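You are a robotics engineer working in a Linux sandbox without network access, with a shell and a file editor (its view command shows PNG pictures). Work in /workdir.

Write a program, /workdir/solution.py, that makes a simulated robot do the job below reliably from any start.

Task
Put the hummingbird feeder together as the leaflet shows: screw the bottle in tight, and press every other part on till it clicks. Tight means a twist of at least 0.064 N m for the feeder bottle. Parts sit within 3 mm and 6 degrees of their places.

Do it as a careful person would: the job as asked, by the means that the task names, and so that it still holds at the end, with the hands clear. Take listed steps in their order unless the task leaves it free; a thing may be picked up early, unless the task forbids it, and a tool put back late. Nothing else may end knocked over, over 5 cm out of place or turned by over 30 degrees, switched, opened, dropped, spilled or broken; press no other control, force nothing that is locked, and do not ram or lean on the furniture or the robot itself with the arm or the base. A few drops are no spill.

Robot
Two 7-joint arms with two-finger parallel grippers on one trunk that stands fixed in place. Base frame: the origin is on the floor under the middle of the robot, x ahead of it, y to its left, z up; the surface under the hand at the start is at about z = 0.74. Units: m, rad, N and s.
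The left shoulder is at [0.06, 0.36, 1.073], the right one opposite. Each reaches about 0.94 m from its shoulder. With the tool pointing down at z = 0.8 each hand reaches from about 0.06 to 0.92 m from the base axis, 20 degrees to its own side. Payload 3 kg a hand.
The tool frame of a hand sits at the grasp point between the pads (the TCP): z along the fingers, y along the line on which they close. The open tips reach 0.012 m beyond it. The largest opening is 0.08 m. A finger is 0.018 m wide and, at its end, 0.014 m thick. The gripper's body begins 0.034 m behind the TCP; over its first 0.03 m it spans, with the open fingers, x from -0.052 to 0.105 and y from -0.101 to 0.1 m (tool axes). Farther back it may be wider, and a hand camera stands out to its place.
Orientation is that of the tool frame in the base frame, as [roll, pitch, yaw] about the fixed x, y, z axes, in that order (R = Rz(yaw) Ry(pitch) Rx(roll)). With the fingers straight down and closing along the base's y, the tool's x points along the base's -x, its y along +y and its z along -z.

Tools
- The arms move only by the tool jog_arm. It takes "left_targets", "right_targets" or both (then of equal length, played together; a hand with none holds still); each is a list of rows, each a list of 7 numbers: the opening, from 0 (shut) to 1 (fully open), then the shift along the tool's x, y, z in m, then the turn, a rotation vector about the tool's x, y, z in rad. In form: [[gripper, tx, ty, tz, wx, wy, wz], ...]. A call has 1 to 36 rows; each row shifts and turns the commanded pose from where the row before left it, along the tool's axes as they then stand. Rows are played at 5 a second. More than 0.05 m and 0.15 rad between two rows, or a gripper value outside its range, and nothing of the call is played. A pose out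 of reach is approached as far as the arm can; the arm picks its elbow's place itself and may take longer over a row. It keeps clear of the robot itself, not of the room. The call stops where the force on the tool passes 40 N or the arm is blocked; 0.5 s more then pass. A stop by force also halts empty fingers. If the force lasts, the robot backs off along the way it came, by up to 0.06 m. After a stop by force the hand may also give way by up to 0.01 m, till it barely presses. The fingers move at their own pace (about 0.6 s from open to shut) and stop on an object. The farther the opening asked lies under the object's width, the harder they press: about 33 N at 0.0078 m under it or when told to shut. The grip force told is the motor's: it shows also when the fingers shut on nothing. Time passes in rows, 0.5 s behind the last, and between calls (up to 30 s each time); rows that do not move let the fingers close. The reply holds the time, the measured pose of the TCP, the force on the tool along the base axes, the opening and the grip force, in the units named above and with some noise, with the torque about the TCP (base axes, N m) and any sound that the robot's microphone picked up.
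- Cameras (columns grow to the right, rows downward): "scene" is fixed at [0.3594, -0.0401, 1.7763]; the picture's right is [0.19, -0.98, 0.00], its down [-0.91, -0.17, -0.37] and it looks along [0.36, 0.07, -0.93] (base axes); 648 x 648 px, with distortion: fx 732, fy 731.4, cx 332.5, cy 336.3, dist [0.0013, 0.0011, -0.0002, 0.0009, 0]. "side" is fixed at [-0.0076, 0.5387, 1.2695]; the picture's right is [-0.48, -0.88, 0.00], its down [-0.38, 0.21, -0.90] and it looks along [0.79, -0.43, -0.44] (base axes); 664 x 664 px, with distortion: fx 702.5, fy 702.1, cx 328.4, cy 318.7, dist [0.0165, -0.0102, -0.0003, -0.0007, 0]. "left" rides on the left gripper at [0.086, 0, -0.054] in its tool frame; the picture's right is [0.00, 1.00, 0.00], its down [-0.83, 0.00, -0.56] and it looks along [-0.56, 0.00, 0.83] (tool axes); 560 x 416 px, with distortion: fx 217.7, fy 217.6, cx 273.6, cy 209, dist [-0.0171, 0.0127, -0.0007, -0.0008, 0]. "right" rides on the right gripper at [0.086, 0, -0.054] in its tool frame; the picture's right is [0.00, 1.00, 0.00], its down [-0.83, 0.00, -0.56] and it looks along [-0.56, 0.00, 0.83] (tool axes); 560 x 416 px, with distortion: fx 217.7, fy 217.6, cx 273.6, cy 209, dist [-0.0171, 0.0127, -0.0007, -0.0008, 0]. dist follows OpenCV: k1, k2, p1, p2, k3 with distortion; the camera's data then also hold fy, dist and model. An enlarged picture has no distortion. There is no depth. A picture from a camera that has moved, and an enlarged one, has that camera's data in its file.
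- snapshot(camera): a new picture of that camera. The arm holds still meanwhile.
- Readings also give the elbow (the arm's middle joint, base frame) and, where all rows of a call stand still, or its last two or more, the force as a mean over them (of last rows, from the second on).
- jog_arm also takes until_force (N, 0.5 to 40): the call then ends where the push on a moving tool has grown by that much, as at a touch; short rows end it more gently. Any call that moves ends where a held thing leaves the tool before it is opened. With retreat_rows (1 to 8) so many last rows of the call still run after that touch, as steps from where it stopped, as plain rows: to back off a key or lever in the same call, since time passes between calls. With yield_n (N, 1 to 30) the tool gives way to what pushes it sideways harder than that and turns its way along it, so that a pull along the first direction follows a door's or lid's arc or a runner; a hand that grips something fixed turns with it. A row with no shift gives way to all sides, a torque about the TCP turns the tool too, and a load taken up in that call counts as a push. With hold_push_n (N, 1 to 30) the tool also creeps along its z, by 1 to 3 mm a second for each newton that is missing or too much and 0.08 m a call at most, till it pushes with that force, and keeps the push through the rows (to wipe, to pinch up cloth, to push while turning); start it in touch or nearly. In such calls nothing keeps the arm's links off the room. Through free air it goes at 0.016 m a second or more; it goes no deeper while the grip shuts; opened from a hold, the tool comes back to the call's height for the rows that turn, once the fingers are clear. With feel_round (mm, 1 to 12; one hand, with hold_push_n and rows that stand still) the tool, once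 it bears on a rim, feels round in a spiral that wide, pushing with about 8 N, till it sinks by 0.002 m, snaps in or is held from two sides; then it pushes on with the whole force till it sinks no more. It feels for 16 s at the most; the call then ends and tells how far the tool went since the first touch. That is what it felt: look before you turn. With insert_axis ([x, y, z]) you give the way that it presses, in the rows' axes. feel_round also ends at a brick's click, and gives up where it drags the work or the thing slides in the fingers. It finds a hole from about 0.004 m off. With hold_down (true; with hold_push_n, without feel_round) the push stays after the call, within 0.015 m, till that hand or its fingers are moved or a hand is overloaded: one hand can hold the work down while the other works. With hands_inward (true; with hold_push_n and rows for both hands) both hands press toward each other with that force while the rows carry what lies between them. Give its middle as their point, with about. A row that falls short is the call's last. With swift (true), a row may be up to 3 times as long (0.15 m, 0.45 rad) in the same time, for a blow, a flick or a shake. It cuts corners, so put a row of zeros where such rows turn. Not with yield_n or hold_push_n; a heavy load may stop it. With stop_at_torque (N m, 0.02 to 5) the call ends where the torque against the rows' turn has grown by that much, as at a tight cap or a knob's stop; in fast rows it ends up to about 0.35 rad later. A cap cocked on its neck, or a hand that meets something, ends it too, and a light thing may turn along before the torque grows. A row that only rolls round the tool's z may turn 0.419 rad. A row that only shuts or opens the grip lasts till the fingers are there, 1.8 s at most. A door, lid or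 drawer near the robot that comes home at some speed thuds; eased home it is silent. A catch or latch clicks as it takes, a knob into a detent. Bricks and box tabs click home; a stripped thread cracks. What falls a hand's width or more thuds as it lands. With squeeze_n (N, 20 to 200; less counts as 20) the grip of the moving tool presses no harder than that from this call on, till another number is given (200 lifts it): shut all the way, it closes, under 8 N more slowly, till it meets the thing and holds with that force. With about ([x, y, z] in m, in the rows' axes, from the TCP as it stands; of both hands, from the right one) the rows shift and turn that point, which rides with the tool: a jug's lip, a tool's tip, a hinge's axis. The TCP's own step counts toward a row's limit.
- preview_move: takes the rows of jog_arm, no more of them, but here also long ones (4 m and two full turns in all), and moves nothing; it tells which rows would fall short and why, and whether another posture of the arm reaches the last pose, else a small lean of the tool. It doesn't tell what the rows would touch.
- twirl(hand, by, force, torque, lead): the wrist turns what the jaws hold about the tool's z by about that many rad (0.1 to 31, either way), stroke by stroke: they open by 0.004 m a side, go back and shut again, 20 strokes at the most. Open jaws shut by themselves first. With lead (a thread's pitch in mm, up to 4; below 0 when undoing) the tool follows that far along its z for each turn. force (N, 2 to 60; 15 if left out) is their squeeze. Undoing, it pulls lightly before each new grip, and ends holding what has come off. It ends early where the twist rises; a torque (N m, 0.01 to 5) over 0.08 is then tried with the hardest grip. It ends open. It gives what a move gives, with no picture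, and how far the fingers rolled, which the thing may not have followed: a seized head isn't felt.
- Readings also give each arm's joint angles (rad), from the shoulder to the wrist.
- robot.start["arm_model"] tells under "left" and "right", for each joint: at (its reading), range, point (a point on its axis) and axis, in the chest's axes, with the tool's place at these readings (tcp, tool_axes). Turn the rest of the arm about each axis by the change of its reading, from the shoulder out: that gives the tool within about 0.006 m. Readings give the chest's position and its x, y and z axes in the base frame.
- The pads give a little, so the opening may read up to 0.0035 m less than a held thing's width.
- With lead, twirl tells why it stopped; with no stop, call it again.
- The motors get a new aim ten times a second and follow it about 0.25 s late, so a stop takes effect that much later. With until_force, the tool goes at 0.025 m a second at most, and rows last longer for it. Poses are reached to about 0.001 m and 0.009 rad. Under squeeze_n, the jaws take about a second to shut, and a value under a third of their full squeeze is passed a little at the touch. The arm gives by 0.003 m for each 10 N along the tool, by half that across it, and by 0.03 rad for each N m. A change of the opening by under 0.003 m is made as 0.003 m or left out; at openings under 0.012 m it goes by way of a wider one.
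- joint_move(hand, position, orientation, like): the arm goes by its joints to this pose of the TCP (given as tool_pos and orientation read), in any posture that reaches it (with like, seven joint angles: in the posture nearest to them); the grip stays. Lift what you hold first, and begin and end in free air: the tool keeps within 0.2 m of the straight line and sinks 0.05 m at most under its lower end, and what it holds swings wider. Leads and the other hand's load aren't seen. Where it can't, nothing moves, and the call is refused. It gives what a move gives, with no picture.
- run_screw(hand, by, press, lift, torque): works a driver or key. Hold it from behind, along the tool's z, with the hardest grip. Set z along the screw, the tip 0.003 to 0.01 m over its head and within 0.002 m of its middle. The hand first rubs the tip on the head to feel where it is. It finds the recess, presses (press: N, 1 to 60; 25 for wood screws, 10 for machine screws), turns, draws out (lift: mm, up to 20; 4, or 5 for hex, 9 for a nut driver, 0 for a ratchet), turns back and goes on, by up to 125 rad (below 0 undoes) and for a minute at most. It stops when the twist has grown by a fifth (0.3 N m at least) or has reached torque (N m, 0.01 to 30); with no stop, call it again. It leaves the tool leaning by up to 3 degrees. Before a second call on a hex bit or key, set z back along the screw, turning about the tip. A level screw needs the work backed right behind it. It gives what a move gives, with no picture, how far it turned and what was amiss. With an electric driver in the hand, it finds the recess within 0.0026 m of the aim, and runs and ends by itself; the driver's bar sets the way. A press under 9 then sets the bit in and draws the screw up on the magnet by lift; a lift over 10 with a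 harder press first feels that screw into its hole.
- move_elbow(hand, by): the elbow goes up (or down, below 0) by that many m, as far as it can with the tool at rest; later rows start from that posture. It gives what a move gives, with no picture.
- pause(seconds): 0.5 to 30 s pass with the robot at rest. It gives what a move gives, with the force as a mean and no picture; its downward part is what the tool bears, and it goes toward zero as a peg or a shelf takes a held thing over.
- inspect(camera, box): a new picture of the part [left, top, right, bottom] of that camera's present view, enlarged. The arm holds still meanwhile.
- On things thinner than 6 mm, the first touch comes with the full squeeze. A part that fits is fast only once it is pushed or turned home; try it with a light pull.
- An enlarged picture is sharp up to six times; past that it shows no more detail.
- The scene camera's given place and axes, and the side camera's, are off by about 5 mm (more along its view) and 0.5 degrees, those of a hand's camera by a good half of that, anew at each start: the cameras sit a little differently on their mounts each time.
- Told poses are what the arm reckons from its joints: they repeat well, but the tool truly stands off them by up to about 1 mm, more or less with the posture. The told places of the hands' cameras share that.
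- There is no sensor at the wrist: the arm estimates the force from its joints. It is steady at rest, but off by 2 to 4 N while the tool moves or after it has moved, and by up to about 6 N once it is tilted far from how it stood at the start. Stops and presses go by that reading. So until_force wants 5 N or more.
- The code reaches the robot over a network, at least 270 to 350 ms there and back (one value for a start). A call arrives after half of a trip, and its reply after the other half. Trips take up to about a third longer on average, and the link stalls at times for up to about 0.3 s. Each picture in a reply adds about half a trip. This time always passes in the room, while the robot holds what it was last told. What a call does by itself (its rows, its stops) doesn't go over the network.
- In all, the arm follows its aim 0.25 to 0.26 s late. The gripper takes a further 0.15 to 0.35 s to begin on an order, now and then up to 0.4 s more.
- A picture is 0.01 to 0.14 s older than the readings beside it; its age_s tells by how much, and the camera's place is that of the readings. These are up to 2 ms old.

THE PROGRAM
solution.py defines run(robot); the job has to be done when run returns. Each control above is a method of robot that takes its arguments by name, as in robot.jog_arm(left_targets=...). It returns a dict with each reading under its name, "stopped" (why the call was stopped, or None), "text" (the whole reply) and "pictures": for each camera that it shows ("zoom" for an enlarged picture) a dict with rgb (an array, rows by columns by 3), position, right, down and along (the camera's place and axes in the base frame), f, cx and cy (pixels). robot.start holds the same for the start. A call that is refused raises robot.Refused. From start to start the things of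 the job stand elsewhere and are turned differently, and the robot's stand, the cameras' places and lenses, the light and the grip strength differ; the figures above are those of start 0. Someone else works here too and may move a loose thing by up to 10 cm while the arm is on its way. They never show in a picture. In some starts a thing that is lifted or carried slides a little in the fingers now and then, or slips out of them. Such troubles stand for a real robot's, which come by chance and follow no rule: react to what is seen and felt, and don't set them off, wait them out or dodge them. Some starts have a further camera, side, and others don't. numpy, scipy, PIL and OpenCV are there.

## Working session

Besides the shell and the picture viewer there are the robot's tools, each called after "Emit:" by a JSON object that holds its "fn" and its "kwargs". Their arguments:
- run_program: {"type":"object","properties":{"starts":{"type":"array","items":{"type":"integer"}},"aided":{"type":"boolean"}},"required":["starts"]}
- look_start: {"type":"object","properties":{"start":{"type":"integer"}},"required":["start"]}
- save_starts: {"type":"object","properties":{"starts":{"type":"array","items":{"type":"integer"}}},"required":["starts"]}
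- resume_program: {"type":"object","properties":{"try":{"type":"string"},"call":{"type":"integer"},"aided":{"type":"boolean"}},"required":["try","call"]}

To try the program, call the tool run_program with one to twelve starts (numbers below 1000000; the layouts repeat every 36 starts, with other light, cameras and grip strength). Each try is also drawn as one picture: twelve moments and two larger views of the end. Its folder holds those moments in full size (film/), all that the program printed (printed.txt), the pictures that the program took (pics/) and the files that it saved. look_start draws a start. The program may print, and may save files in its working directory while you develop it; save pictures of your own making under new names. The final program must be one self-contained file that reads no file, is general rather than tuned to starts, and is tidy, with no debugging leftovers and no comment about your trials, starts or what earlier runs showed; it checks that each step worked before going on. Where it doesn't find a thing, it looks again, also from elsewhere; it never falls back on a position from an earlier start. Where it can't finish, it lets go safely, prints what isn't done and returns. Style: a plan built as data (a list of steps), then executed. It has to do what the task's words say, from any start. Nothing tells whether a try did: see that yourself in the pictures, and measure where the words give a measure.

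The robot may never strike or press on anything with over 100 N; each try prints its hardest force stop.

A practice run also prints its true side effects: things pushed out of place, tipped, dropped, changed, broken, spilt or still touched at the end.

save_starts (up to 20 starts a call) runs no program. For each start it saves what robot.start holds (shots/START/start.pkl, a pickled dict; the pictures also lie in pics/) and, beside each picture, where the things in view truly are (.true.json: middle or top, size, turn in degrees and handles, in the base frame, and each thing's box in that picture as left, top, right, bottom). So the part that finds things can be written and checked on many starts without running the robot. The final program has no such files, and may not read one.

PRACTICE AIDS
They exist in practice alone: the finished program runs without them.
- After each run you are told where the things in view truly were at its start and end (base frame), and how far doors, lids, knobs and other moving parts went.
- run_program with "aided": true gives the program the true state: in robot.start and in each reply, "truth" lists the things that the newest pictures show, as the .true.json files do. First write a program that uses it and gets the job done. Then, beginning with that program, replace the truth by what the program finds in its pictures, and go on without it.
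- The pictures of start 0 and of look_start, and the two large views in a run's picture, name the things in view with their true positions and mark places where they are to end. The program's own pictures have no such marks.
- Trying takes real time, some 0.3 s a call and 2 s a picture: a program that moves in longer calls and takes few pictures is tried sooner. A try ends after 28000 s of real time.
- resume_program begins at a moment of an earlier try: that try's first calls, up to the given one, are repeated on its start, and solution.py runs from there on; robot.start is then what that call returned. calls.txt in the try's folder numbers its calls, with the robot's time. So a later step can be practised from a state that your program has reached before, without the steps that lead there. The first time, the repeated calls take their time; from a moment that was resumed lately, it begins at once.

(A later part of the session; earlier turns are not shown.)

Emit:
{"fn": "run_program", "kwargs": {"starts": [39,40,41,42,43,44,45,46,47,48], "aided": true}}

```text
start 39: the program ran to its end; ended at 752 s after 385 calls; force stops 0; side effects: none; picture: runs/034_start39/film.png
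truly, at the start (base frame, m): nectar dish middle [0.761, -0.012, 0.761], turned 178.0 degrees; feeder cover middle [0.834, 0.27, 0.752], turned 88.0 degrees; feeder flower middle [0.631, 0.133, 0.749], turned 152.0 degrees; bee guard middle [0.558, -0.106, 0.748], turned 86.0 degrees; feeder flower middle [0.557, 0.066, 0.749], turned 42.0 degrees; bee guard middle [0.819, -0.254, 0.748], turned -6.0 degrees; feeder flower middle [0.711, 0.166, 0.749], turned -172.0 degrees; bee guard middle [0.651, -0.329, 0.748], turned 21.0 degrees; feeder flower middle [0.695, 0.432, 0.749], turned -86.0 degrees; bee guard middle [0.605, -0.264, 0.748], turned -7.0 degrees; feeder bottle middle [0.626, -0.389, 0.768], turned 3.0 degrees; hanger cap middle [0.581, -0.17, 0.76], turned -98.0 degrees; draining peg middle [0.772, -0.179, 0.761], turned -90.0 degrees
truly, at the end (base frame, m): nectar dish middle [0.654, -0.026, 0.761], turned 120.0 degrees; feeder cover middle [0.654, -0.026, 0.77], turned 120.0 degrees; feeder flower middle [0.698, -0.001, 0.776], turned 13.0 degrees; bee guard middle [0.679, -0.069, 0.787], turned 60.0 degrees; feeder flower middle [0.629, 0.017, 0.776], turned 10.0 degrees; bee guard middle [0.629, 0.017, 0.787], turned -119.0 degrees; feeder flower middle [0.679, -0.069, 0.776], turned 155.0 degrees; bee guard middle [0.611, -0.051, 0.787], turned -1.0 degrees; feeder flower middle [0.611, -0.051, 0.776], turned 153.0 degrees; bee guard middle [0.698, -0.001, 0.787], turned 59.0 degrees; feeder bottle middle [0.654, -0.026, 0.843], turned -120.0 degrees; hanger cap middle [0.654, -0.026, 0.929], turned -150.0 degrees; draining peg middle [0.771, -0.179, 0.761], turned -90.0 degrees
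the feeder is together

start 40: the program ran to its end; ended at 797 s after 405 calls; force stops 0; side effects: none; picture: runs/034_start40/film.png
truly, at the start (base frame, m): nectar dish middle [0.694, -0.14, 0.761], turned -90.0 degrees; feeder cover middle [0.82, 0.083, 0.752], turned -180.0 degrees; feeder flower middle [0.691, 0.247, 0.749], turned 131.0 degrees; bee guard middle [0.618, 0.017, 0.748], turned -58.0 degrees; feeder flower middle [0.672, 0.151, 0.749], turned 35.0 degrees; bee guard middle [0.599, -0.289, 0.748], turned 2.0 degrees; feeder flower middle [0.614, 0.335, 0.749], turned -27.0 degrees; bee guard middle [0.562, -0.122, 0.748], turned 139.0 degrees; feeder flower middle [0.665, 0.069, 0.749], turned -156.0 degrees; bee guard middle [0.702, -0.512, 0.748], turned 27.0 degrees; feeder bottle middle [0.867, -0.227, 0.768], turned -85.0 degrees; hanger cap middle [0.723, -0.42, 0.76], turned -164.0 degrees
truly, at the end (base frame, m): nectar dish middle [0.641, -0.068, 0.761], turned -147.0 degrees; feeder cover middle [0.641, -0.068, 0.77], turned 33.0 degrees; feeder flower middle [0.613, -0.026, 0.776], turned 16.0 degrees; bee guard middle [0.668, -0.11, 0.787], turned -57.0 degrees; feeder flower middle [0.683, -0.041, 0.776], turned 17.0 degrees; bee guard middle [0.613, -0.026, 0.787], turned -116.0 degrees; feeder flower middle [0.599, -0.095, 0.776], turned -54.0 degrees; bee guard middle [0.683, -0.041, 0.787], turned -176.0 degrees; feeder flower middle [0.668, -0.11, 0.776], turned 86.0 degrees; bee guard middle [0.599, -0.095, 0.787], turned 2.0 degrees; feeder bottle middle [0.641, -0.068, 0.843], turned -105.0 degrees; hanger cap middle [0.641, -0.068, 0.929], turned -149.0 degrees; draining peg middle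 [0.771, -0.328, 0.761], turned -90.0 degrees
the feeder is together

start 41: the program ran to its end; ended at 809 s after 413 calls; force stops 0; side effects: none; picture: runs/034_start41/film.png
truly, at the start (base frame, m): nectar dish middle [0.605, -0.441, 0.761], turned 154.0 degrees; feeder cover middle [0.839, -0.317, 0.752], turned -146.0 degrees; feeder flower middle [0.662, -0.16, 0.749], turned 45.0 degrees; bee guard middle [0.617, -0.216, 0.748], turned 89.0 degrees; feeder flower middle [0.518, -0.294, 0.749], turned -136.0 degrees; bee guard middle [0.273, -0.586, 0.748], turned -129.0 degrees; feeder flower middle [0.81, -0.08, 0.749], turned 50.0 degrees; bee guard middle [0.337, -0.714, 0.748], turned -70.0 degrees; feeder flower middle [0.747, -0.188, 0.749], turned 85.0 degrees; bee guard middle [0.443, -0.329, 0.748], turned -152.0 degrees; feeder bottle middle [0.277, -0.661, 0.768], turned -106.0 degrees; hanger cap middle [0.527, -0.709, 0.76], turned 149.0 degrees; draining peg middle [0.49, -0.601, 0.761], turned -135.0 degrees
truly, at the end (base frame, m): nectar dish middle [0.618, -0.438, 0.761], turned 88.0 degrees; feeder cover middle [0.618, -0.438, 0.77], turned 88.0 degrees; feeder flower middle [0.617, -0.488, 0.776], turned -22.0 degrees; bee guard middle [0.668, -0.44, 0.787], turned -33.0 degrees; feeder flower middle [0.62, -0.388, 0.776], turned -168.0 degrees; bee guard middle [0.568, -0.436, 0.787], turned 148.0 degrees; feeder flower middle [0.568, -0.436, 0.776], turned -92.0 degrees; bee guard middle [0.62, -0.388, 0.787], turned -66.0 degrees; feeder flower middle [0.668, -0.44, 0.776], turned 54.0 degrees; bee guard middle [0.617, -0.488, 0.787], turned -151.0 degrees; feeder bottle middle [0.618, -0.438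, 0.843], turned -141.0 degrees; hanger cap middle [0.618, -0.438, 0.929], turned 174.0 degrees; draining peg middle [0.492, -0.602, 0.761], turned -135.0 degrees
setback (press flower 3 on): the fingers did not close on the flower
setback (press flower 3 on): the flower is not as it was
setback (press flower 4 on): the flower slipped out of the fingers
the feeder is together

start 42: the program ran to its end; ended at 757 s after 390 calls; force stops 0; side effects: none; picture: runs/034_start42/film.png
truly, at the start (base frame, m): nectar dish middle [0.736, -0.063, 0.761], turned -89.0 degrees; feeder cover middle [0.71, 0.165, 0.752], turned 4.0 degrees; feeder flower middle [0.72, 0.345, 0.749], turned 134.0 degrees; bee guard middle [0.567, -0.052, 0.748], turned 89.0 degrees; feeder flower middle [0.577, 0.115, 0.749], turned -5.0 degrees; bee guard middle [0.626, -0.226, 0.748], turned -87.0 degrees; feeder flower middle [0.609, 0.383, 0.749], turned -98.0 degrees; bee guard middle [0.675, -0.314, 0.748], turned 27.0 degrees; feeder flower middle [0.583, 0.257, 0.749], turned 12.0 degrees; bee guard middle [0.652, -0.458, 0.748], turned 38.0 degrees; feeder bottle middle [0.79, -0.329, 0.768], turned -172.0 degrees; hanger cap middle [0.573, -0.241, 0.76], turned -37.0 degrees; draining peg middle [0.768, -0.238, 0.761], turned -61.0 degrees
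truly, at the end (base frame, m): nectar dish middle [0.662, -0.051, 0.761], turned -151.0 degrees; feeder cover middle [0.662, -0.051, 0.77], turned -150.0 degrees; feeder flower middle [0.687, -0.094, 0.776], turned 12.0 degrees; bee guard middle [0.687, -0.094, 0.787], turned 59.0 degrees; feeder flower middle [0.705, -0.026, 0.776], turned -61.0 degrees; bee guard middle [0.637, -0.008, 0.787], turned -180.0 degrees; feeder flower middle [0.618, -0.076, 0.776], turned -131.0 degrees; bee guard middle [0.705, -0.026, 0.787], turned 59.0 degrees; feeder flower middle [0.637, -0.008, 0.776], turned -137.0 degrees; bee guard middle [0.618, -0.076, 0.787], turned 59.0 degrees; feeder bottle middle [0.662, -0.051, 0.843], turned -109.0 degrees; hanger cap middle [0.662, -0.051, 0.929], turned -149.0 degrees; draining peg middle [0.765, -0.239, 0.761], turned -61.0 degrees
the feeder is together

start 43: the program ran to its end; ended at 929 s after 470 calls; force stops 0; side effects: none; picture: runs/034_start43/film.png
truly, at the start (base frame, m): nectar dish middle [0.755, 0.149, 0.761], turned -96.0 degrees; feeder cover middle [0.761, 0.374, 0.752], turned -168.0 degrees; feeder flower middle [0.59, 0.178, 0.749], turned 94.0 degrees; bee guard middle [0.596, -0.264, 0.748], turned 0.0 degrees; feeder flower middle [0.579, -0.011, 0.749], turned 113.0 degrees; bee guard middle [0.643, -0.097, 0.748], turned 35.0 degrees; feeder flower middle [0.595, 0.459, 0.749], turned 163.0 degrees; bee guard middle [0.594, -0.379, 0.748], turned -17.0 degrees; feeder flower middle [0.701, 0.566, 0.749], turned 24.0 degrees; bee guard middle [0.59, 0.126, 0.748], turned -166.0 degrees; feeder bottle middle [0.623, -0.301, 0.768], turned -153.0 degrees; hanger cap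 middle [0.573, -0.118, 0.76], turned -176.0 degrees; draining peg middle [0.772, -0.129, 0.761], turned -90.0 degrees
truly, at the end (base frame, m): nectar dish middle [0.644, 0.0, 0.761], turned -148.0 degrees; feeder cover middle [0.644, 0.0, 0.77], turned 121.0 degrees; feeder flower middle [0.686, 0.026, 0.776], turned 14.0 degrees; bee guard middle [0.618, 0.042, 0.787], turned 1.0 degrees; feeder flower middle [0.67, -0.043, 0.776], turned 86.0 degrees; bee guard middle [0.67, -0.043, 0.787], turned 1.0 degrees; feeder flower middle [0.618, 0.042, 0.776], turned 158.0 degrees; bee guard middle [0.601, -0.026, 0.787], turned -59.0 degrees; feeder flower middle [0.601, -0.026, 0.776], turned -62.0 degrees; bee guard middle [0.686, 0.026, 0.787], turned 148.0 degrees; feeder bottle middle [0.644, 0.0, 0.843], turned -122.0 degrees; hanger cap middle [0.644, 0.0, 0.929], turned -144.0 degrees
setback (set the dish where both hands can work): the dish slipped out of the fingers
setback (press bee guard 3 on): no way to grip the bee guard
setback (press bee guard 3 on): the fingers did not close on the bee guard
setback (press bee guard 3 on): the bee guard is not as it was
setback (stand the bottle on the draining peg): the bottle slipped out of the fingers
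the feeder is together

start 44: the program ran to its end; ended at 2392 s after 1185 calls; force stops 0; side effects: feeder bottle on the floor; picture: runs/034_start44/film.png
truly, at the start (base frame, m): nectar dish middle [0.73, 0.028, 0.761], turned -89.0 degrees; feeder cover middle [0.907, 0.275, 0.752], turned 176.0 degrees; feeder flower middle [0.73, 0.266, 0.749], turned 94.0 degrees; bee guard middle [0.777, 0.212, 0.748], turned -79.0 degrees; feeder flower middle [0.544, 0.024, 0.749], turned -155.0 degrees; bee guard middle [0.545, 0.132, 0.748], turned 74.0 degrees; feeder flower middle [0.63, 0.263, 0.749], turned 110.0 degrees; bee guard middle [0.663, -0.401, 0.748], turned -68.0 degrees; feeder flower middle [0.66, 0.326, 0.749], turned -157.0 degrees; bee guard middle [0.643, -0.358, 0.748], turned -56.0 degrees; feeder bottle middle [0.596, -0.218, 0.768], turned -134.0 degrees; hanger cap middle [0.855, -0.2, 0.76], turned 11.0 degrees; draining peg middle [0.772, -0.179, 0.761], turned -90.0 degrees
truly, at the end (base frame, m): nectar dish middle [0.665, -0.029, 0.761], turned -91.0 degrees; feeder cover middle [0.665, -0.029, 0.77], turned 179.0 degrees; feeder flower middle [0.666, 0.021, 0.776], turned 69.0 degrees; bee guard middle [0.715, -0.03, 0.787], turned -121.0 degrees; feeder flower middle [0.664, -0.079, 0.776], turned 144.0 degrees; bee guard middle [0.664, -0.079, 0.787], turned 119.0 degrees; feeder flower middle [0.615, -0.029, 0.776], turned 143.0 degrees; bee guard middle [0.615, -0.029, 0.787], turned -118.0 degrees; feeder flower middle [0.715, -0.03, 0.776], turned -72.0 degrees; bee guard middle [0.666, 0.021, 0.787], turned -58.0 degrees; feeder bottle middle [0.566, -0.081, 0.028], turned -50.0 degrees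; hanger cap middle [0.759, -0.309, 0.76], turned -4.0 degrees; draining peg middle [0.772, -0.179, 0.761], turned -90.0 degrees
setback (stand the bottle on the draining peg): the bottle slipped out of the fingers
setback (stand the bottle on the draining peg): no bottle is in sight
setback (stand the bottle on the draining peg): no bottle is in sight
setback (stand the bottle on the draining peg): no bottle is in sight
setback (stand the bottle on the draining peg): no bottle is in sight
setback (stand the bottle on the draining peg): no bottle is in sight
setback (stand the bottle on the draining peg): no bottle is in sight
setback (stand the bottle on the draining peg): no bottle is in sight
not done: stand the bottle on the draining peg; set the bottle into the dish; screw the bottle tight; press th

start 45: the program ran to its end; ended at 851 s after 443 calls; force stops 1, the hardest at 40 N; side effects: none; picture: runs/034_start45/film.png
truly, at the start (base frame, m): nectar dish middle [0.558, -0.418, 0.761], turned -139.0 degrees; feeder cover middle [0.774, -0.32, 0.752], turned -63.0 degrees; feeder flower middle [0.588, -0.208, 0.749], turned -89.0 degrees; bee guard middle [0.346, -0.473, 0.748], turned -18.0 degrees; feeder flower middle [0.695, -0.215, 0.749], turned -77.0 degrees; bee guard middle [0.662, -0.537, 0.748], turned 128.0 degrees; feeder flower middle [0.868, -0.09, 0.749], turned 79.0 degrees; bee guard middle [0.362, -0.42, 0.748], turned -92.0 degrees; feeder flower middle [0.725, -0.115, 0.749], turned -67.0 degrees; bee guard middle [0.322, -0.59, 0.748], turned -169.0 degrees; feeder bottle middle [0.442, -0.588, 0.768], turned 110.0 degrees; hanger cap middle [0.359, -0.68, 0.76], turned 62.0 degrees; draining peg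 middle [0.53, -0.656, 0.761], turned -153.0 degrees
truly, at the end (base frame, m): nectar dish middle [0.568, -0.419, 0.761], turned 170.0 degrees; feeder cover middle [0.568, -0.419, 0.77], turned 170.0 degrees; feeder flower middle [0.617, -0.427, 0.776], turned 137.0 degrees; bee guard middle [0.519, -0.41, 0.787], turned -11.0 degrees; feeder flower middle [0.519, -0.41, 0.776], turned 134.0 degrees; bee guard middle [0.617, -0.427, 0.787], turned 111.0 degrees; feeder flower middle [0.559, -0.468, 0.776], turned -15.0 degrees; bee guard middle [0.559, -0.468, 0.787], turned -129.0 degrees; feeder flower middle [0.577, -0.369, 0.776], turned -9.0 degrees; bee guard middle [0.577, -0.369, 0.787], turned 110.0 degrees; feeder bottle middle [0.568, -0.419, 0.843], turned -160.0 degrees; hanger cap middle [0.568, -0.419, 0.929], turned 83.0 degrees; draining peg middle [0.53, -0.657, 0.761], turned -153.0 degrees; leaflet middle [0.784, -0.675, 0.873], turned -135.0 degrees
setback (press the cover on): the cover has shifted in the fingers
setback (press the cover on): the cover has shifted in the fingers
setback (press the cover on): the cover has shifted in the fingers
setback (press flower 1 on): the flower is not as it was
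the feeder is together

start 46: the program ran to its end; ended at 1014 s after 509 calls; force stops 0; side effects: none; picture: runs/034_start46/film.png
truly, at the start (base frame, m): nectar dish middle [0.722, -0.119, 0.761], turned -90.0 degrees; feeder cover middle [0.783, 0.113, 0.752], turned -74.0 degrees; feeder flower middle [0.554, -0.037, 0.749], turned 41.0 degrees; bee guard middle [0.55, -0.101, 0.748], turned 17.0 degrees; feeder flower middle [0.859, -0.086, 0.749], turned -27.0 degrees; bee guard middle [0.874, -0.181, 0.748], turned 92.0 degrees; feeder flower middle [0.635, 0.248, 0.749], turned -14.0 degrees; bee guard middle [0.763, -0.522, 0.748], turned 100.0 degrees; feeder flower middle [0.617, 0.185, 0.749], turned 74.0 degrees; bee guard middle [0.822, -0.246, 0.748], turned 84.0 degrees; feeder bottle middle [0.706, -0.522, 0.768], turned 20.0 degrees; hanger cap middle [0.63, -0.407, 0.76], turned -45.0 degrees; draining peg middle [0.772, -0.329, 0.761], turned -90.0 degrees
truly, at the end (base frame, m): nectar dish middle [0.662, -0.027, 0.761], turned -144.0 degrees; feeder cover middle [0.662, -0.027, 0.77], turned -144.0 degrees; feeder flower middle [0.691, -0.067, 0.776], turned -54.0 degrees; bee guard middle [0.702, 0.003, 0.787], turned 6.0 degrees; feeder flower middle [0.621, -0.056, 0.776], turned 18.0 degrees; bee guard middle [0.633, 0.014, 0.787], turned 64.0 degrees; feeder flower middle [0.633, 0.014, 0.776], turned -124.0 degrees; bee guard middle [0.621, -0.056, 0.787], turned 124.0 degrees; feeder flower middle [0.702, 0.003, 0.776], turned 17.0 degrees; bee guard middle [0.691, -0.067, 0.787], turned 7.0 degrees; feeder bottle middle [0.662, -0.027, 0.843], turned -103.0 degrees; hanger cap middle [0.662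, -0.027, 0.929], turned -144.0 degrees; draining peg middle [0.77, -0.33, 0.761], turned -90.0 degrees
setback (press the cover on): the cover slipped out of the fingers
the feeder is together

start 47: the program ran to its end; ended at 801 s after 403 calls; force stops 0; side effects: none; picture: runs/034_start47/film.png
truly, at the start (base frame, m): nectar dish middle [0.73, 0.101, 0.761], turned -89.0 degrees; feeder cover middle [0.791, 0.437, 0.752], turned -26.0 degrees; feeder flower middle [0.768, 0.271, 0.749], turned 68.0 degrees; bee guard middle [0.797, -0.246, 0.748], turned 3.0 degrees; feeder flower middle [0.578, 0.138, 0.749], turned 28.0 degrees; bee guard middle [0.848, -0.204, 0.748], turned -105.0 degrees; feeder flower middle [0.64, 0.28, 0.749], turned -10.0 degrees; bee guard middle [0.714, -0.054, 0.748], turned 96.0 degrees; feeder flower middle [0.573, 0.438, 0.749], turned -44.0 degrees; bee guard middle [0.551, -0.097, 0.748], turned -19.0 degrees; feeder bottle middle [0.597, -0.27, 0.768], turned 164.0 degrees; hanger cap middle [0.722, -0.252, 0.76], turned -139.0 degrees; draining peg middle [0.772, -0.129, 0.761], turned -90.0 degrees
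truly, at the end (base frame, m): nectar dish middle [0.641, 0.008, 0.761], turned -137.0 degrees; feeder cover middle [0.641, 0.008, 0.77], turned -138.0 degrees; feeder flower middle [0.675, -0.029, 0.776], turned 95.0 degrees; bee guard middle [0.608, 0.045, 0.787], turned -49.0 degrees; feeder flower middle [0.604, -0.025, 0.776], turned -47.0 degrees; bee guard middle [0.604, -0.025, 0.787], turned -109.0 degrees; feeder flower middle [0.678, 0.042, 0.776], turned -121.0 degrees; bee guard middle [0.675, -0.029, 0.787], turned 71.0 degrees; feeder flower middle [0.608, 0.045, 0.776], turned 21.0 degrees; bee guard middle [0.678, 0.042, 0.787], turned -47.0 degrees; feeder bottle middle [0.641, 0.008, 0.843], turned -137.0 degrees; hanger cap middle [0.641, 0.008, 0.929], turned -148.0 degrees
setback (press flower 3 on): the flower is not as it was
the feeder is together

start 48: the program ran to its end; ended at 676 s after 342 calls; force stops 0; side effects: none; picture: runs/034_start48/film.png
truly, at the start (base frame, m): nectar dish middle [0.588, -0.406, 0.761], turned -137.0 degrees; feeder cover middle [0.852, -0.345, 0.752], turned 144.0 degrees; feeder flower middle [0.732, -0.166, 0.749], turned -93.0 degrees; bee guard middle [0.481, -0.298, 0.748], turned -58.0 degrees; feeder flower middle [0.643, -0.243, 0.749], turned 57.0 degrees; bee guard middle [0.545, -0.736, 0.748], turned -164.0 degrees; feeder flower middle [0.588, -0.178, 0.749], turned 55.0 degrees; bee guard middle [0.653, -0.576, 0.748], turned -59.0 degrees; feeder flower middle [0.724, -0.088, 0.749], turned 138.0 degrees; bee guard middle [0.265, -0.609, 0.748], turned 173.0 degrees; feeder bottle middle [0.432, -0.477, 0.768], turned 95.0 degrees; hanger cap middle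 [0.282, -0.548, 0.76], turned 63.0 degrees; draining peg middle [0.468, -0.585, 0.761], turned -137.0 degrees
truly, at the end (base frame, m): nectar dish middle [0.594, -0.409, 0.761], turned -179.0 degrees; feeder cover middle [0.594, -0.409, 0.77], turned 91.0 degrees; feeder flower middle [0.595, -0.459, 0.776], turned -72.0 degrees; bee guard middle [0.644, -0.409, 0.787], turned 179.0 degrees; feeder flower middle [0.644, -0.409, 0.776], turned 72.0 degrees; bee guard middle [0.544, -0.41, 0.787], turned -118.0 degrees; feeder flower middle [0.594, -0.359, 0.776], turned -71.0 degrees; bee guard middle [0.594, -0.359, 0.787], turned -178.0 degrees; feeder flower middle [0.544, -0.41, 0.776], turned 146.0 degrees; bee guard middle [0.595, -0.459, 0.787], turned 1.0 degrees; feeder bottle middle [0.594, -0.409, 0.843], turned -149.0 degrees; hanger cap middle [0.594, -0.409, 0.929], turned 1.0 degrees; draining peg middle [0.469, -0.585, 0.761], turned -137.0 degrees
the feeder is together
```

```bash
cd /workdir && ls && wc -l src/*.py && cat build.sh && ls -d runs/* 2>/dev/null | tail -15; ls | head -50; cat tools/lg.sh tools/arm.sh tools/st.sh
```

```text
build.sh
dev
pics
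runs
shots
solution.py
src
start0
tools
  211 src/a_shapes.py
  445 src/b_vision.py
  182 src/c_arm.py
  188 src/d_bench.py
  136 src/d_stray.py
  353 src/e_hands.py
  435 src/f_job.py
 1950 total
#!/bin/bash
cd /workdir; cat src/*.py > solution.py; [ "$1" = dev ] && cat dev/trace.py >> solution.py; python3 -m pyflakes solution.py 2>/dev/null; python3 -c "import solution"; wc -l solution.py
runs/031_start38
runs/032_start27
runs/032_start34
runs/033_start27
runs/033_start37
runs/034_start39
runs/034_start40
runs/034_start41
runs/034_start42
runs/034_start43
runs/034_start44
runs/034_start45
runs/034_start46
runs/034_start47
runs/034_start48
build.sh
dev
pics
runs
shots
solution.py
src
start0
tools
#!/bin/bash
# lg.sh run from to : compact log between call numbers
awk -v a=$2 -v b=$3 '{match($0,/#[0-9]+/); n=substr($0,RSTART+1,RLENGTH-1)+0; if(n>=a&&n<=b)print}' /workdir/runs/$1/log.txt | grep -v "heldfit\|touch from\|search \[\]\|RECOVER \[\]" | sed "s/the force on the tool changed by as much as w//;s/^\[[0-9]*s #/#/;s/  */ /g;s/'until_force'/uf/;s/'hold_push_n'/hp/" | cut -c1-${4:-190}
#!/bin/bash
awk -v a=$2 -v b=$3 '$1>=a&&$1<=b' /workdir/runs/$1/arm.txt | sed 's/  */ /g'
#!/bin/bash
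# st.sh run from to : stray-related log lines
/workdir/tools/lg.sh $1 $2 $3 ${4:-130} | grep -E "INJECT|tracked|pose support|MAKE|setback|done| holds| put |stray|jog.*(passed|blocked)" | sed 's/bee guard/guard/g;s/setback ([^)]*)/SB/' | awk '/pose support/{printf "[q %s] ",$4; next} /stray\?/{printf "<%s %s %s %s> ",$(NF-3),$(NF-2),$(NF-1),$NF; next} {print}'
```

```bash
cd /workdir && cat src/f_job.py
```

```text
# ---------------------------------------------------------------- the job

@dataclass(frozen=True)
class Seat:
    """Where a part belongs in the dish's frame, and how far over that it begins to enter: at the top of its peg."""
    kind: Kind
    place: tuple
    entry: float

    def poses(self, dish):
        """The part's poses that look alike."""
        turns = np.arange(12) * np.pi / 6 if self.kind is BOTTLE else np.arange(self.kind.fold) * self.kind.period
        return np.array([dish.pose @ pose(self.place, (0, 0, turn)) for turn in turns])


COVER_SEAT = Seat(COVER, (0, 0, 0.017), 0.025)
FLOWER_SEATS = [Seat(FLOWER, tuple(polar(SEAT_RADIUS, k * QUARTER, 0.027)), 0.0095) for k in range(4)]
GUARD_SEATS = [Seat(GUARD, tuple(polar(SEAT_RADIUS, k * QUARTER, 0.0385)), 0.0072) for k in range(4)]
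BOTTLE_SEAT = Seat(BOTTLE, (0, 0, 0.026), 0.016)
CAP_SEAT = Seat(CAP, (0, 0, 0.1675), 0.012)
WOUND = 2.15            # how far the wrist is turned either way for screwing
STROKE = 0.85           # how far the bottle is turned between two looks at the dish


class Job(Hands):
    """The steps of the leaflet."""

    def __init__(self, robot):
        super().__init__(robot)
        self.last_seat = self.fitter = None     # the seat that was last filled, and by which arm
        self.lost = []                          # things that have to be found again, as they were last
        self.not_found = []                     # the kind of each that was looked for in vain

    # step 1: the dish goes where the arms can work on it

    def choose_site(self):
        bench, dish = self.bench, self.find(DISH)[0]
        peg = self.find(PEG)[0]
        spots = np.vstack((dish.xy, GRID[::4, ::4][bench.margin[::4, ::4] > 0.095]))
        reach = np.array([length(spots - arm.shoulder[:2]) for arm in self.arms])
        main = reach[self.arms.index(self.near(peg.xy, np.inf)[0])]
        away = length(spots - dish.xy)
        costs = 4 * away + 0.5 * (away > 0) + 10 * np.maximum(main - 0.68, 0)
        costs += 20 * np.maximum(0.12 - bench.margin[cells(spots)], 0)
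        costs[(main > EASY_REACH) | (main < 0.42) | (length(spots - peg.xy) < 0.165) & (away > 0)] = np.inf
        for stray in bench.hazards:
            costs[self.gap_to_dish(stray, spots) < 0.03] = np.inf
        for thing in bench.things:
            if thing.kind not in (DISH, PEG):
                costs += (1 + (thing.kind is BOTTLE)) * (self.gap_to_dish(thing, spots) < 0.012) * (away > 0)
                within = [length(thing.xy - arm.shoulder[:2]) < PLUMB_REACH for arm in self.arms]
                costs += 1.0 * any(within) * ~np.any(reach[within] <= EASY_REACH, 0)
        return spots[np.argmin(costs)]

    @staticmethod
    def gap_to_dish(thing, spots):
        corners = np.vstack(thing.pieces())[::4, :2]
        return length(spots[..., None, :] - corners).min(-1) - DISH.radius

    def place_dish(self):
        self.calibrate(self.near(self.find(PEG)[0].xy, np.inf)[0])
        self.bench.site = site = self.choose_site()
        if length(site - self.find(DISH)[0].xy) < 0.005:
            return
        arm = self.can_grip(self.find(DISH)[0], self.near(site, EASY_REACH)) or self.near(site, np.inf)[0]
        for _ in range(8):
            self.view_from_above(arm, site)
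            in_the_way = [thing for thing in self.bench.things
                          if thing.kind not in (DISH, PEG) and self.gap_to_dish(thing, site) < 0.012]
            if not in_the_way:
                dish = self.find(DISH)[0]
                self.pick(arm, dish)
                frames = np.array([upright(site, dish.yaw + k * np.pi / 6) for k in range(12)])
                return self.put_down(arm, frames, np.zeros(len(frames)))
            self.shift(in_the_way[0])
        raise Setback('the place for the dish could not be cleared')

    # steps 2 to 4 and 6: parts that are pressed on

    def workers(self):
        """The arms that can work on the dish, which is fetched back if it has been moved out of their reach."""
        reach = 0.015 + (EASY_REACH if self.bench.due(GUARD) else PLUMB_REACH)
        if not self.near(self.find(DISH)[0].xy, reach):
            self.place_dish()
        return self.near(self.find(DISH)[0].xy, reach)

    def ready(self, kind):
        """A loose part of this kind and an arm that can take it, fingers straight down, to the dish."""
        for _ in range(5):
            things = self.find(kind)
            for thing in things:
                arm = self.can_grip(thing, self.workers(), lean=0)
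                if arm:
                    return arm, thing
            self.shift(things[0])
        raise Setback(f'the {kind.name} could not be brought within reach')

    def bring_over(self, arm, seat, costs=0):
        """Carries the load to just over its seat, by a fresh look at both, and returns the tool's pose when seated."""
        dish = self.find(DISH)[0]
        for _ in range(3):
            tools, risk = self.holds(arm, seat.poses(dish))
            choice = self.easiest(arm, tools, risk + (costs(tools) if costs else 0))
            if choice is None:
                raise Setback(f'the seat of the {seat.kind.name} is out of reach')
            self.travel(arm, shifted(tools[choice], (seat.entry + 0.03) * UP))
            view = arm.look()
            self.check_load(arm, view)
            self.identify(arm, dish, view)
            goal = seat.poses(dish)[choice]
            if seat.kind in (FLOWER, GUARD):
                goal = goal @ pose(find_hole(view, goal, seat.entry * UP))
            goal = goal @ np.linalg.inv(arm.load.pose)
            if length(goal[:2, 3] - arm.tool[:2, 3]) < 0.015:
                break
        if slant(goal) < np.pi - 0.35:
            raise Setback(f'the {seat.kind.name} has tipped in the fingers')
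        arm.move(shifted(goal, (seat.entry + 0.012) * UP), step=0.01, until_force=10)
        arm.move(shifted(goal, (seat.entry + 0.003) * UP), step=0.005, until_force=10)
        return goal

    def set_on(self, seat):
        """Takes a part to its seat and presses it on with the fingers that hold it."""
        arm, thing = self.ready(seat.kind)
        self.pick(arm, thing, lean=0)
        goal = self.bring_over(arm, seat)
        arm.clicked = False
        if arm.touch(goal, beyond=0.006) == np.inf and not arm.clicked:
            raise Setback(f'the {seat.kind.name} did not meet its seat')

        def perched():
            return not arm.clicked and arm.tool[2, 3] - goal[2, 3] > 0.6 * seat.entry

        for options in ({}, {'feel_round': 4}):
            if perched():
                arm.jog(rest=6, hold_push_n=10, **options)
        if perched():
            raise Setback(f'the {seat.kind.name} did not go onto its seat')
        arm.press()
        self.bench.fitted.append(arm.load.moved(np.linalg.inv(self.find(DISH)[0].pose) @ goal))
        self.last_seat, self.fitter = seat, arm
        self.let_go(arm, 0.06)

    def over_seat(self, arm, seat, turn=0.0):
        """Looks at the dish from above a part on it. Returns the view and the pose with the fingertips on that part."""
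        dish = self.find(DISH)[0]
        top = self.bench.fitted[-1].pose[:3, 3] + (seat.kind.height + 0.012) * UP
        yaw = arm.bearing(dish.xy) + turn * arm.side
        self.travel(arm, hand_pose(apply(dish.pose, top) + 0.045 * UP, yaw))
        view = arm.look()
        self.identify(arm, dish, view)
        return view, hand_pose(apply(dish.pose, top), yaw)

    def press_from_top(self, arm, seat):
        goal = self.over_seat(arm, seat)[1]
        arm.set_fingers(0.026 if seat.kind is COVER else 0)
        arm.move(shifted(goal, 0.015 * UP), step=0.01, until_force=10)
        if arm.touch(goal) < 0.008:
            arm.press(last_step=0.003)
        arm.move(shifted(arm.tool, 0.045 * UP), step=0.01)
        arm.set_fingers(WIDEST)

    def sits(self, arm, seat):
        """Whether a part is seen on its seat, from where the hand is or else from other sides."""
        for turn in (None, 0.0, -1.3):
            view = arm.look() if turn is None else self.over_seat(arm, seat, turn)[0]
            dish = self.find(DISH)[0]
            frame, support = measure(view, dish)
            expected = self.bench.fitted[-1].moved(frame)
            if support > 0.5 and fit([view], expected, (0.0005, 0.0005, 0.003, 0.01, 0.01, 0.2))[1] > 0.4:
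                self.bench.update(dish, frame, 0.001)
                return True
        return False

    def press_on(self, seat):
        if self.last_seat is not seat:
            self.set_on(seat)
        sits = self.sits(self.fitter, seat)
        if sits and not self.fitter.clicked:
            self.press_from_top(self.fitter, seat)
        if not (sits and self.fitter.clicked):
            self.last_seat = None
            part = self.bench.fitted.pop().moved(self.find(DISH)[0].pose)
            raise Setback(f'the {seat.kind.name} did not click onto its seat', part)

    # step 5: the bottle

    def ready_cap(self):
        for _ in range(2):
            cap = self.find(CAP)[0]
            if self.handy(cap.pose[None])[0] < 1.5 and self.can_grip(cap, self.workers(), lean=0):
                break
            self.shift(cap)

    def stand_bottle(self):
        """Stands the lying bottle on the draining peg, so that it can be gripped from above."""
        if not self.find(BOTTLE)[0].lies:
            return
        peg = self.find(PEG)[0]
        arm = self.near(peg.xy, np.inf)[0]
        for _ in range(3):
            bottle = self.find(BOTTLE)[0]
            if self.can_grip(bottle, [arm], tools=upending_grips(bottle.pose)):
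                break
            self.shift(bottle)
        self.inspect(arm, peg)
        self.pick(arm, self.find(BOTTLE)[0], options=lambda bottle: upending_grips(bottle.pose))
        frames = self.poses_on_peg()
        tools, risk = self.holds(arm, frames)
        aslant = np.abs(wrap(hand_yaw(tools) - arm.bearing(peg.xy)) + 0.8 * arm.side)
        costs = np.where(aslant < 0.45, risk + aslant + arm.strain(tools), np.inf)
        if costs.min() == np.inf:
            raise Setback('the bottle cannot be brought over the draining peg')
        start = self.swinging_pose(arm, peg.xy)
        self.travel(arm, start)
        arm.swing_to(placed(tools[np.argmin(costs)], start[:3, 3]))
        self.put_on_peg(arm, frames[np.argmin(costs)])
        self.point_down(arm)

    def turn_bottle(self, arm, angle, push):
        """Turns the gripped bottle clockwise, pressing down, and returns how far the dish turned with it."""
        dish = self.find(DISH)[0]
        axis, before, count = upright(dish.xy), dish.yaw, int(angle / 0.11) + 1
        step = np.linalg.inv(arm.tool) @ axis @ pose(turn=(0, 0, -angle / count)) @ np.linalg.inv(axis) @ arm.tool
        arm.play([as_row(step)] * count, rest=0, hold_push_n=push)
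        self.identify(arm, dish, arm.look())
        return wrap(before - dish.yaw - STROKE / 2, QUARTER) + STROKE / 2

    def start_bottle(self):
        """Takes the bottle from above, sets its neck in the dish and turns till the thread holds it."""
        if not self.bench.due(BOTTLE):
            return
        self.stand_bottle()
        bottle = self.find(BOTTLE)[0]
        arm = self.near(bottle.xy, np.inf)[0]
        self.pick(arm, bottle, lean=0.25)
        goal = self.bring_over(arm, BOTTLE_SEAT, lambda tools: np.abs(arm.spin(tools) - WOUND))
        over = arm.touch(goal)
        if 0.012 < over < np.inf:
            arm.jog(rest=6, hold_push_n=8, feel_round=5)
        if over == np.inf or arm.tool[2, 3] - goal[2, 3] > 0.012:
            raise Setback('the neck of the bottle did not go into the dish')
        arm.load = None
        self.bench.fitted.append(Thing(BOTTLE, pose(BOTTLE_SEAT.place)))
        self.turn_bottle(arm, arm.spin(arm.tool) + WOUND, 6)
        self.let_go(arm, 0.04)

    def grip_bottle(self, arm):
        """Takes a new grip on the bottle in the dish, with the wrist wound back."""
        dish = self.find(DISH)[0]
        height = TABLE + BOTTLE_SEAT.place[2] + BOTTLE.ledge + 0.017
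        yaw = arm.bearing(dish.xy) + WOUND - arm.side * np.pi / 4
        self.calibrate(arm)
        arm.opening = WIDEST
        self.travel(arm, hand_pose((*dish.xy, height + 0.05), yaw))
        self.identify(arm, dish, arm.look())
        arm.move(hand_pose((*dish.xy, height + 0.04), yaw))
        arm.move(hand_pose((*dish.xy, height), yaw), step=0.008, until_force=10)
        arm.close_on(BOTTLE)

    def tighten_bottle(self):
        """Screws the bottle down till it drags the dish round, which it presses on the table.

        That takes a twist of some 0.02 N m for each newton of the push, well over what counts as tight.
        """
        arm = self.workers()[0]
        for _ in range(7):
            self.grip_bottle(arm)
            while arm.spin(arm.tool) - STROKE > -WOUND - 0.2:
                if self.turn_bottle(arm, STROKE, 11) > 0.3:
                    return self.let_go(arm, 0.07)
            self.let_go(arm, 0.04)
        raise Setback('the bottle did not get tight')

    def clear_hands(self):
        """Parks both hands. A load for which no place was found is lowered where it is."""
        for arm in self.arms:
            if arm.load:
                arm.touch(at_height(arm.tool, TABLE + 0.012), beyond=0)
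                self.let_go(arm, 0.1)
            self.park(arm)

    # after a setback

    def traces_round(self, arm, kind, xy, z):
        """Looks round a place for a part that is not accounted for."""
        views = self.views_round(arm, xy, [(turn, z) for turn in (1.3, 0, -1.3, -2.6)])
        for view in views[::2]:
            self.bench.note(Sight(view), but=kind)
        for dish in self.bench.all(DISH) if views else ():
            frame, support = fit(views, dish)
            if support > 0.3:
                self.bench.update(dish, frame, 0.001)
        return Traces(views, kind, self.bench.things)

    def clues(self, lost):
        """Where to look for a lost part: where it was and then, if it is needed, wherever it seems to show."""
        yield lost.xy
        unsearched = self.bench.margin > 0
        for xy in [lost.xy, *sorted(self.bench.lookouts(), key=lambda place: length(place - lost.xy))]:
            needed = self.bench.missing([lost.kind]) and self.not_found.count(lost.kind) < 2
            if needed and unsearched[cells(xy)] and self.near(xy, 0.9):
                traces = self.traces_round(self.near(xy, 0.9)[0], lost.kind, xy, 1.0)
                region = unsearched & (length(GRID - xy) < 0.3)
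                for _ in range(3):
                    spot = traces.spot(region)
                    if spot is not None:
                        yield spot
                        region &= length(GRID - spot) > 0.05
                unsearched &= length(GRID - xy) > 0.2

    def stands_in_dish(self, views):
        """Whether the bottle has dropped neck first into the dish, onto the start of the thread."""
        frames = [dish.pose @ pose(BOTTLE_SEAT.place + 0.008 * UP) for dish in self.bench.all(DISH)]
        return any(fit(views, Thing(BOTTLE, frame))[1] > 0.7 for frame in frames)

    def track_down(self, lost):
        """Looks for a lost part. If it is found but does not rest as it should, returns it and the arm that saw it."""
        kind = lost.kind
        for xy in self.clues(lost):
            arm = ([arm for arm in self.near(xy, EASY_REACH) if arm.calibrated] or self.near(xy, np.inf))[0]
            self.calibrate(arm)
            self.bench.things = [t for t in self.bench.things if t.kind is not kind or length(t.xy - xy) > kind.radius]
            ground = max(relief(self.bench.things)[cells(xy)], TABLE)
            traces = self.traces_round(arm, kind, xy, ground + kind.height + 0.06)
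            if len(traces.views) < 2:
                continue
            if kind is BOTTLE and self.stands_in_dish(traces.views):
                self.bench.things = [thing for thing in self.bench.things if thing.kind is not BOTTLE]
                return self.bench.fitted.append(Thing(BOTTLE, pose(BOTTLE_SEAT.place)))
            spot = traces.spot((length(GRID - xy) < 0.08) & (self.bench.margin > 0))
            frame, support = traces.pose(xy if spot is None else spot, lost.pose[:3, 2])
            thing = Thing(kind, frame, 0.003, 3)
            resting, fits = fit(traces.views, thing.at(measure(traces.views[1], thing.at(thing.settled()))[0]))
            if fits > 0.7 and resting[:3, 2] @ frame[:3, 2] > 0.9:
                return self.bench.things.append(thing.at(resting))
            if support > 0.4:
                return thing, arm
        self.not_found += self.bench.missing([kind])

    def make_room(self, stray):
        """Moves what is nearest to a stray part out of the way."""
        nearest = min((thing for thing in self.bench.things if thing.kind is not PEG),
                      key=lambda thing: length(thing.xy - stray.xy) - thing.kind.radius)
        if length(nearest.xy - stray.xy) > nearest.kind.radius + 0.08:
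            raise Setback(f'the {stray.kind.name} lies out of reach')
        self.bench.hazards = [stray]
        if nearest.kind is DISH:
            self.place_dish()
        else:
            self.shift(nearest)
        self.bench.hazards = []

    def set_right(self, stray, arm):
        """Sets a stray part on clear table, more nearly upright than it lay, and returns it."""
        on_dish = stray.middle[2] > TABLE + 0.02 and stray.kind is not BOTTLE
        opening = stray.kind.waist + (0.006 if on_dish and stray.kind is not COVER else 0.014)
        tools, costs = stray_grips(stray)
        choice = self.easiest(arm, tools, costs + self.bench.risk(arm, tools, opening, least=0.0025 * (not on_dish)))
        if choice is None and on_dish:
            raise Setback(f'no way to grip the {stray.kind.name} as it lies')
        if choice is None:
            self.make_room(stray)
            return stray
        self.lift(arm, stray, tools[choice], opening)
        self.put_aside(arm)
        return self.bench.things.pop()

    def recover(self, setback):
        """Gets the hands empty and out of touch, and fetches back what has got lost."""
        if setback.lost:
            self.lost = [thing for thing in self.lost if thing.kind is not setback.lost.kind] + [setback.lost]
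        for arm in self.arms:
            if arm.load:
                arm.move(shifted(arm.tool, 0.035 * UP), step=0.01)
            elif arm.tool[2, 3] < 0.98:
                self.let_go(arm)
            self.point_down(arm)
            if arm.load:
                self.put_aside(arm)
                if self.bench.things[-1].kind.radius < 0.02:
                    self.lost.insert(0, self.bench.things.pop())
        for _ in range(10):
            if self.lost and self.lost[-1].kind in (DISH, PEG):
                self.search([self.lost[-1].kind], self.lost.pop().xy)
            elif self.lost:
                astray = self.track_down(self.lost[-1])
                self.lost[-1:] = [self.set_right(*astray)] if astray else []


def make_plan():
    """The steps in the leaflet's order: what each is for, the method that does it, and its arguments."""
    return [
        ('find the parts', Job.survey),
        ('set the dish where both hands can work', Job.place_dish),
        ('press the cover on', Job.press_on, COVER_SEAT),
        *((f'press flower {n} on', Job.press_on, seat) for n, seat in enumerate(FLOWER_SEATS, 1)),
        *((f'press bee guard {n} on', Job.press_on, seat) for n, seat in enumerate(GUARD_SEATS, 1)),
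        ('lay the hanger cap ready', Job.ready_cap),
        ('stand the bottle on the draining peg', Job.stand_bottle),
        ('set the bottle into the dish', Job.start_bottle),
        ('screw the bottle tight', Job.tighten_bottle),
        ('press the hanger cap on', Job.press_on, CAP_SEAT),
        ('take the hands away', Job.clear_hands),
    ]


def attempt(job, purpose, action, *arguments, tries=8):
    """Carries out a step, freeing the hands after each setback. Returns whether it worked."""
    for _ in range(tries):
        try:
            action(job, *arguments)
            print(f'done: {purpose}')
            return True
        except Setback as setback:
            for _ in range(3):
                print(f'setback ({purpose}): {setback}')
                try:
                    job.recover(setback)
                    break
                except Setback as further:
                    setback = further
    return False


def run(robot):
    job, plan = Job(robot), make_plan()
    for index, step in enumerate(plan):
        if not attempt(job, *step):
            attempt(job, 'let go of everything', Job.clear_hands, tries=2)
            print('not done: ' + '; '.join(purpose for purpose, *_ in plan[index:]))
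            return
    print('the feeder is together')
```

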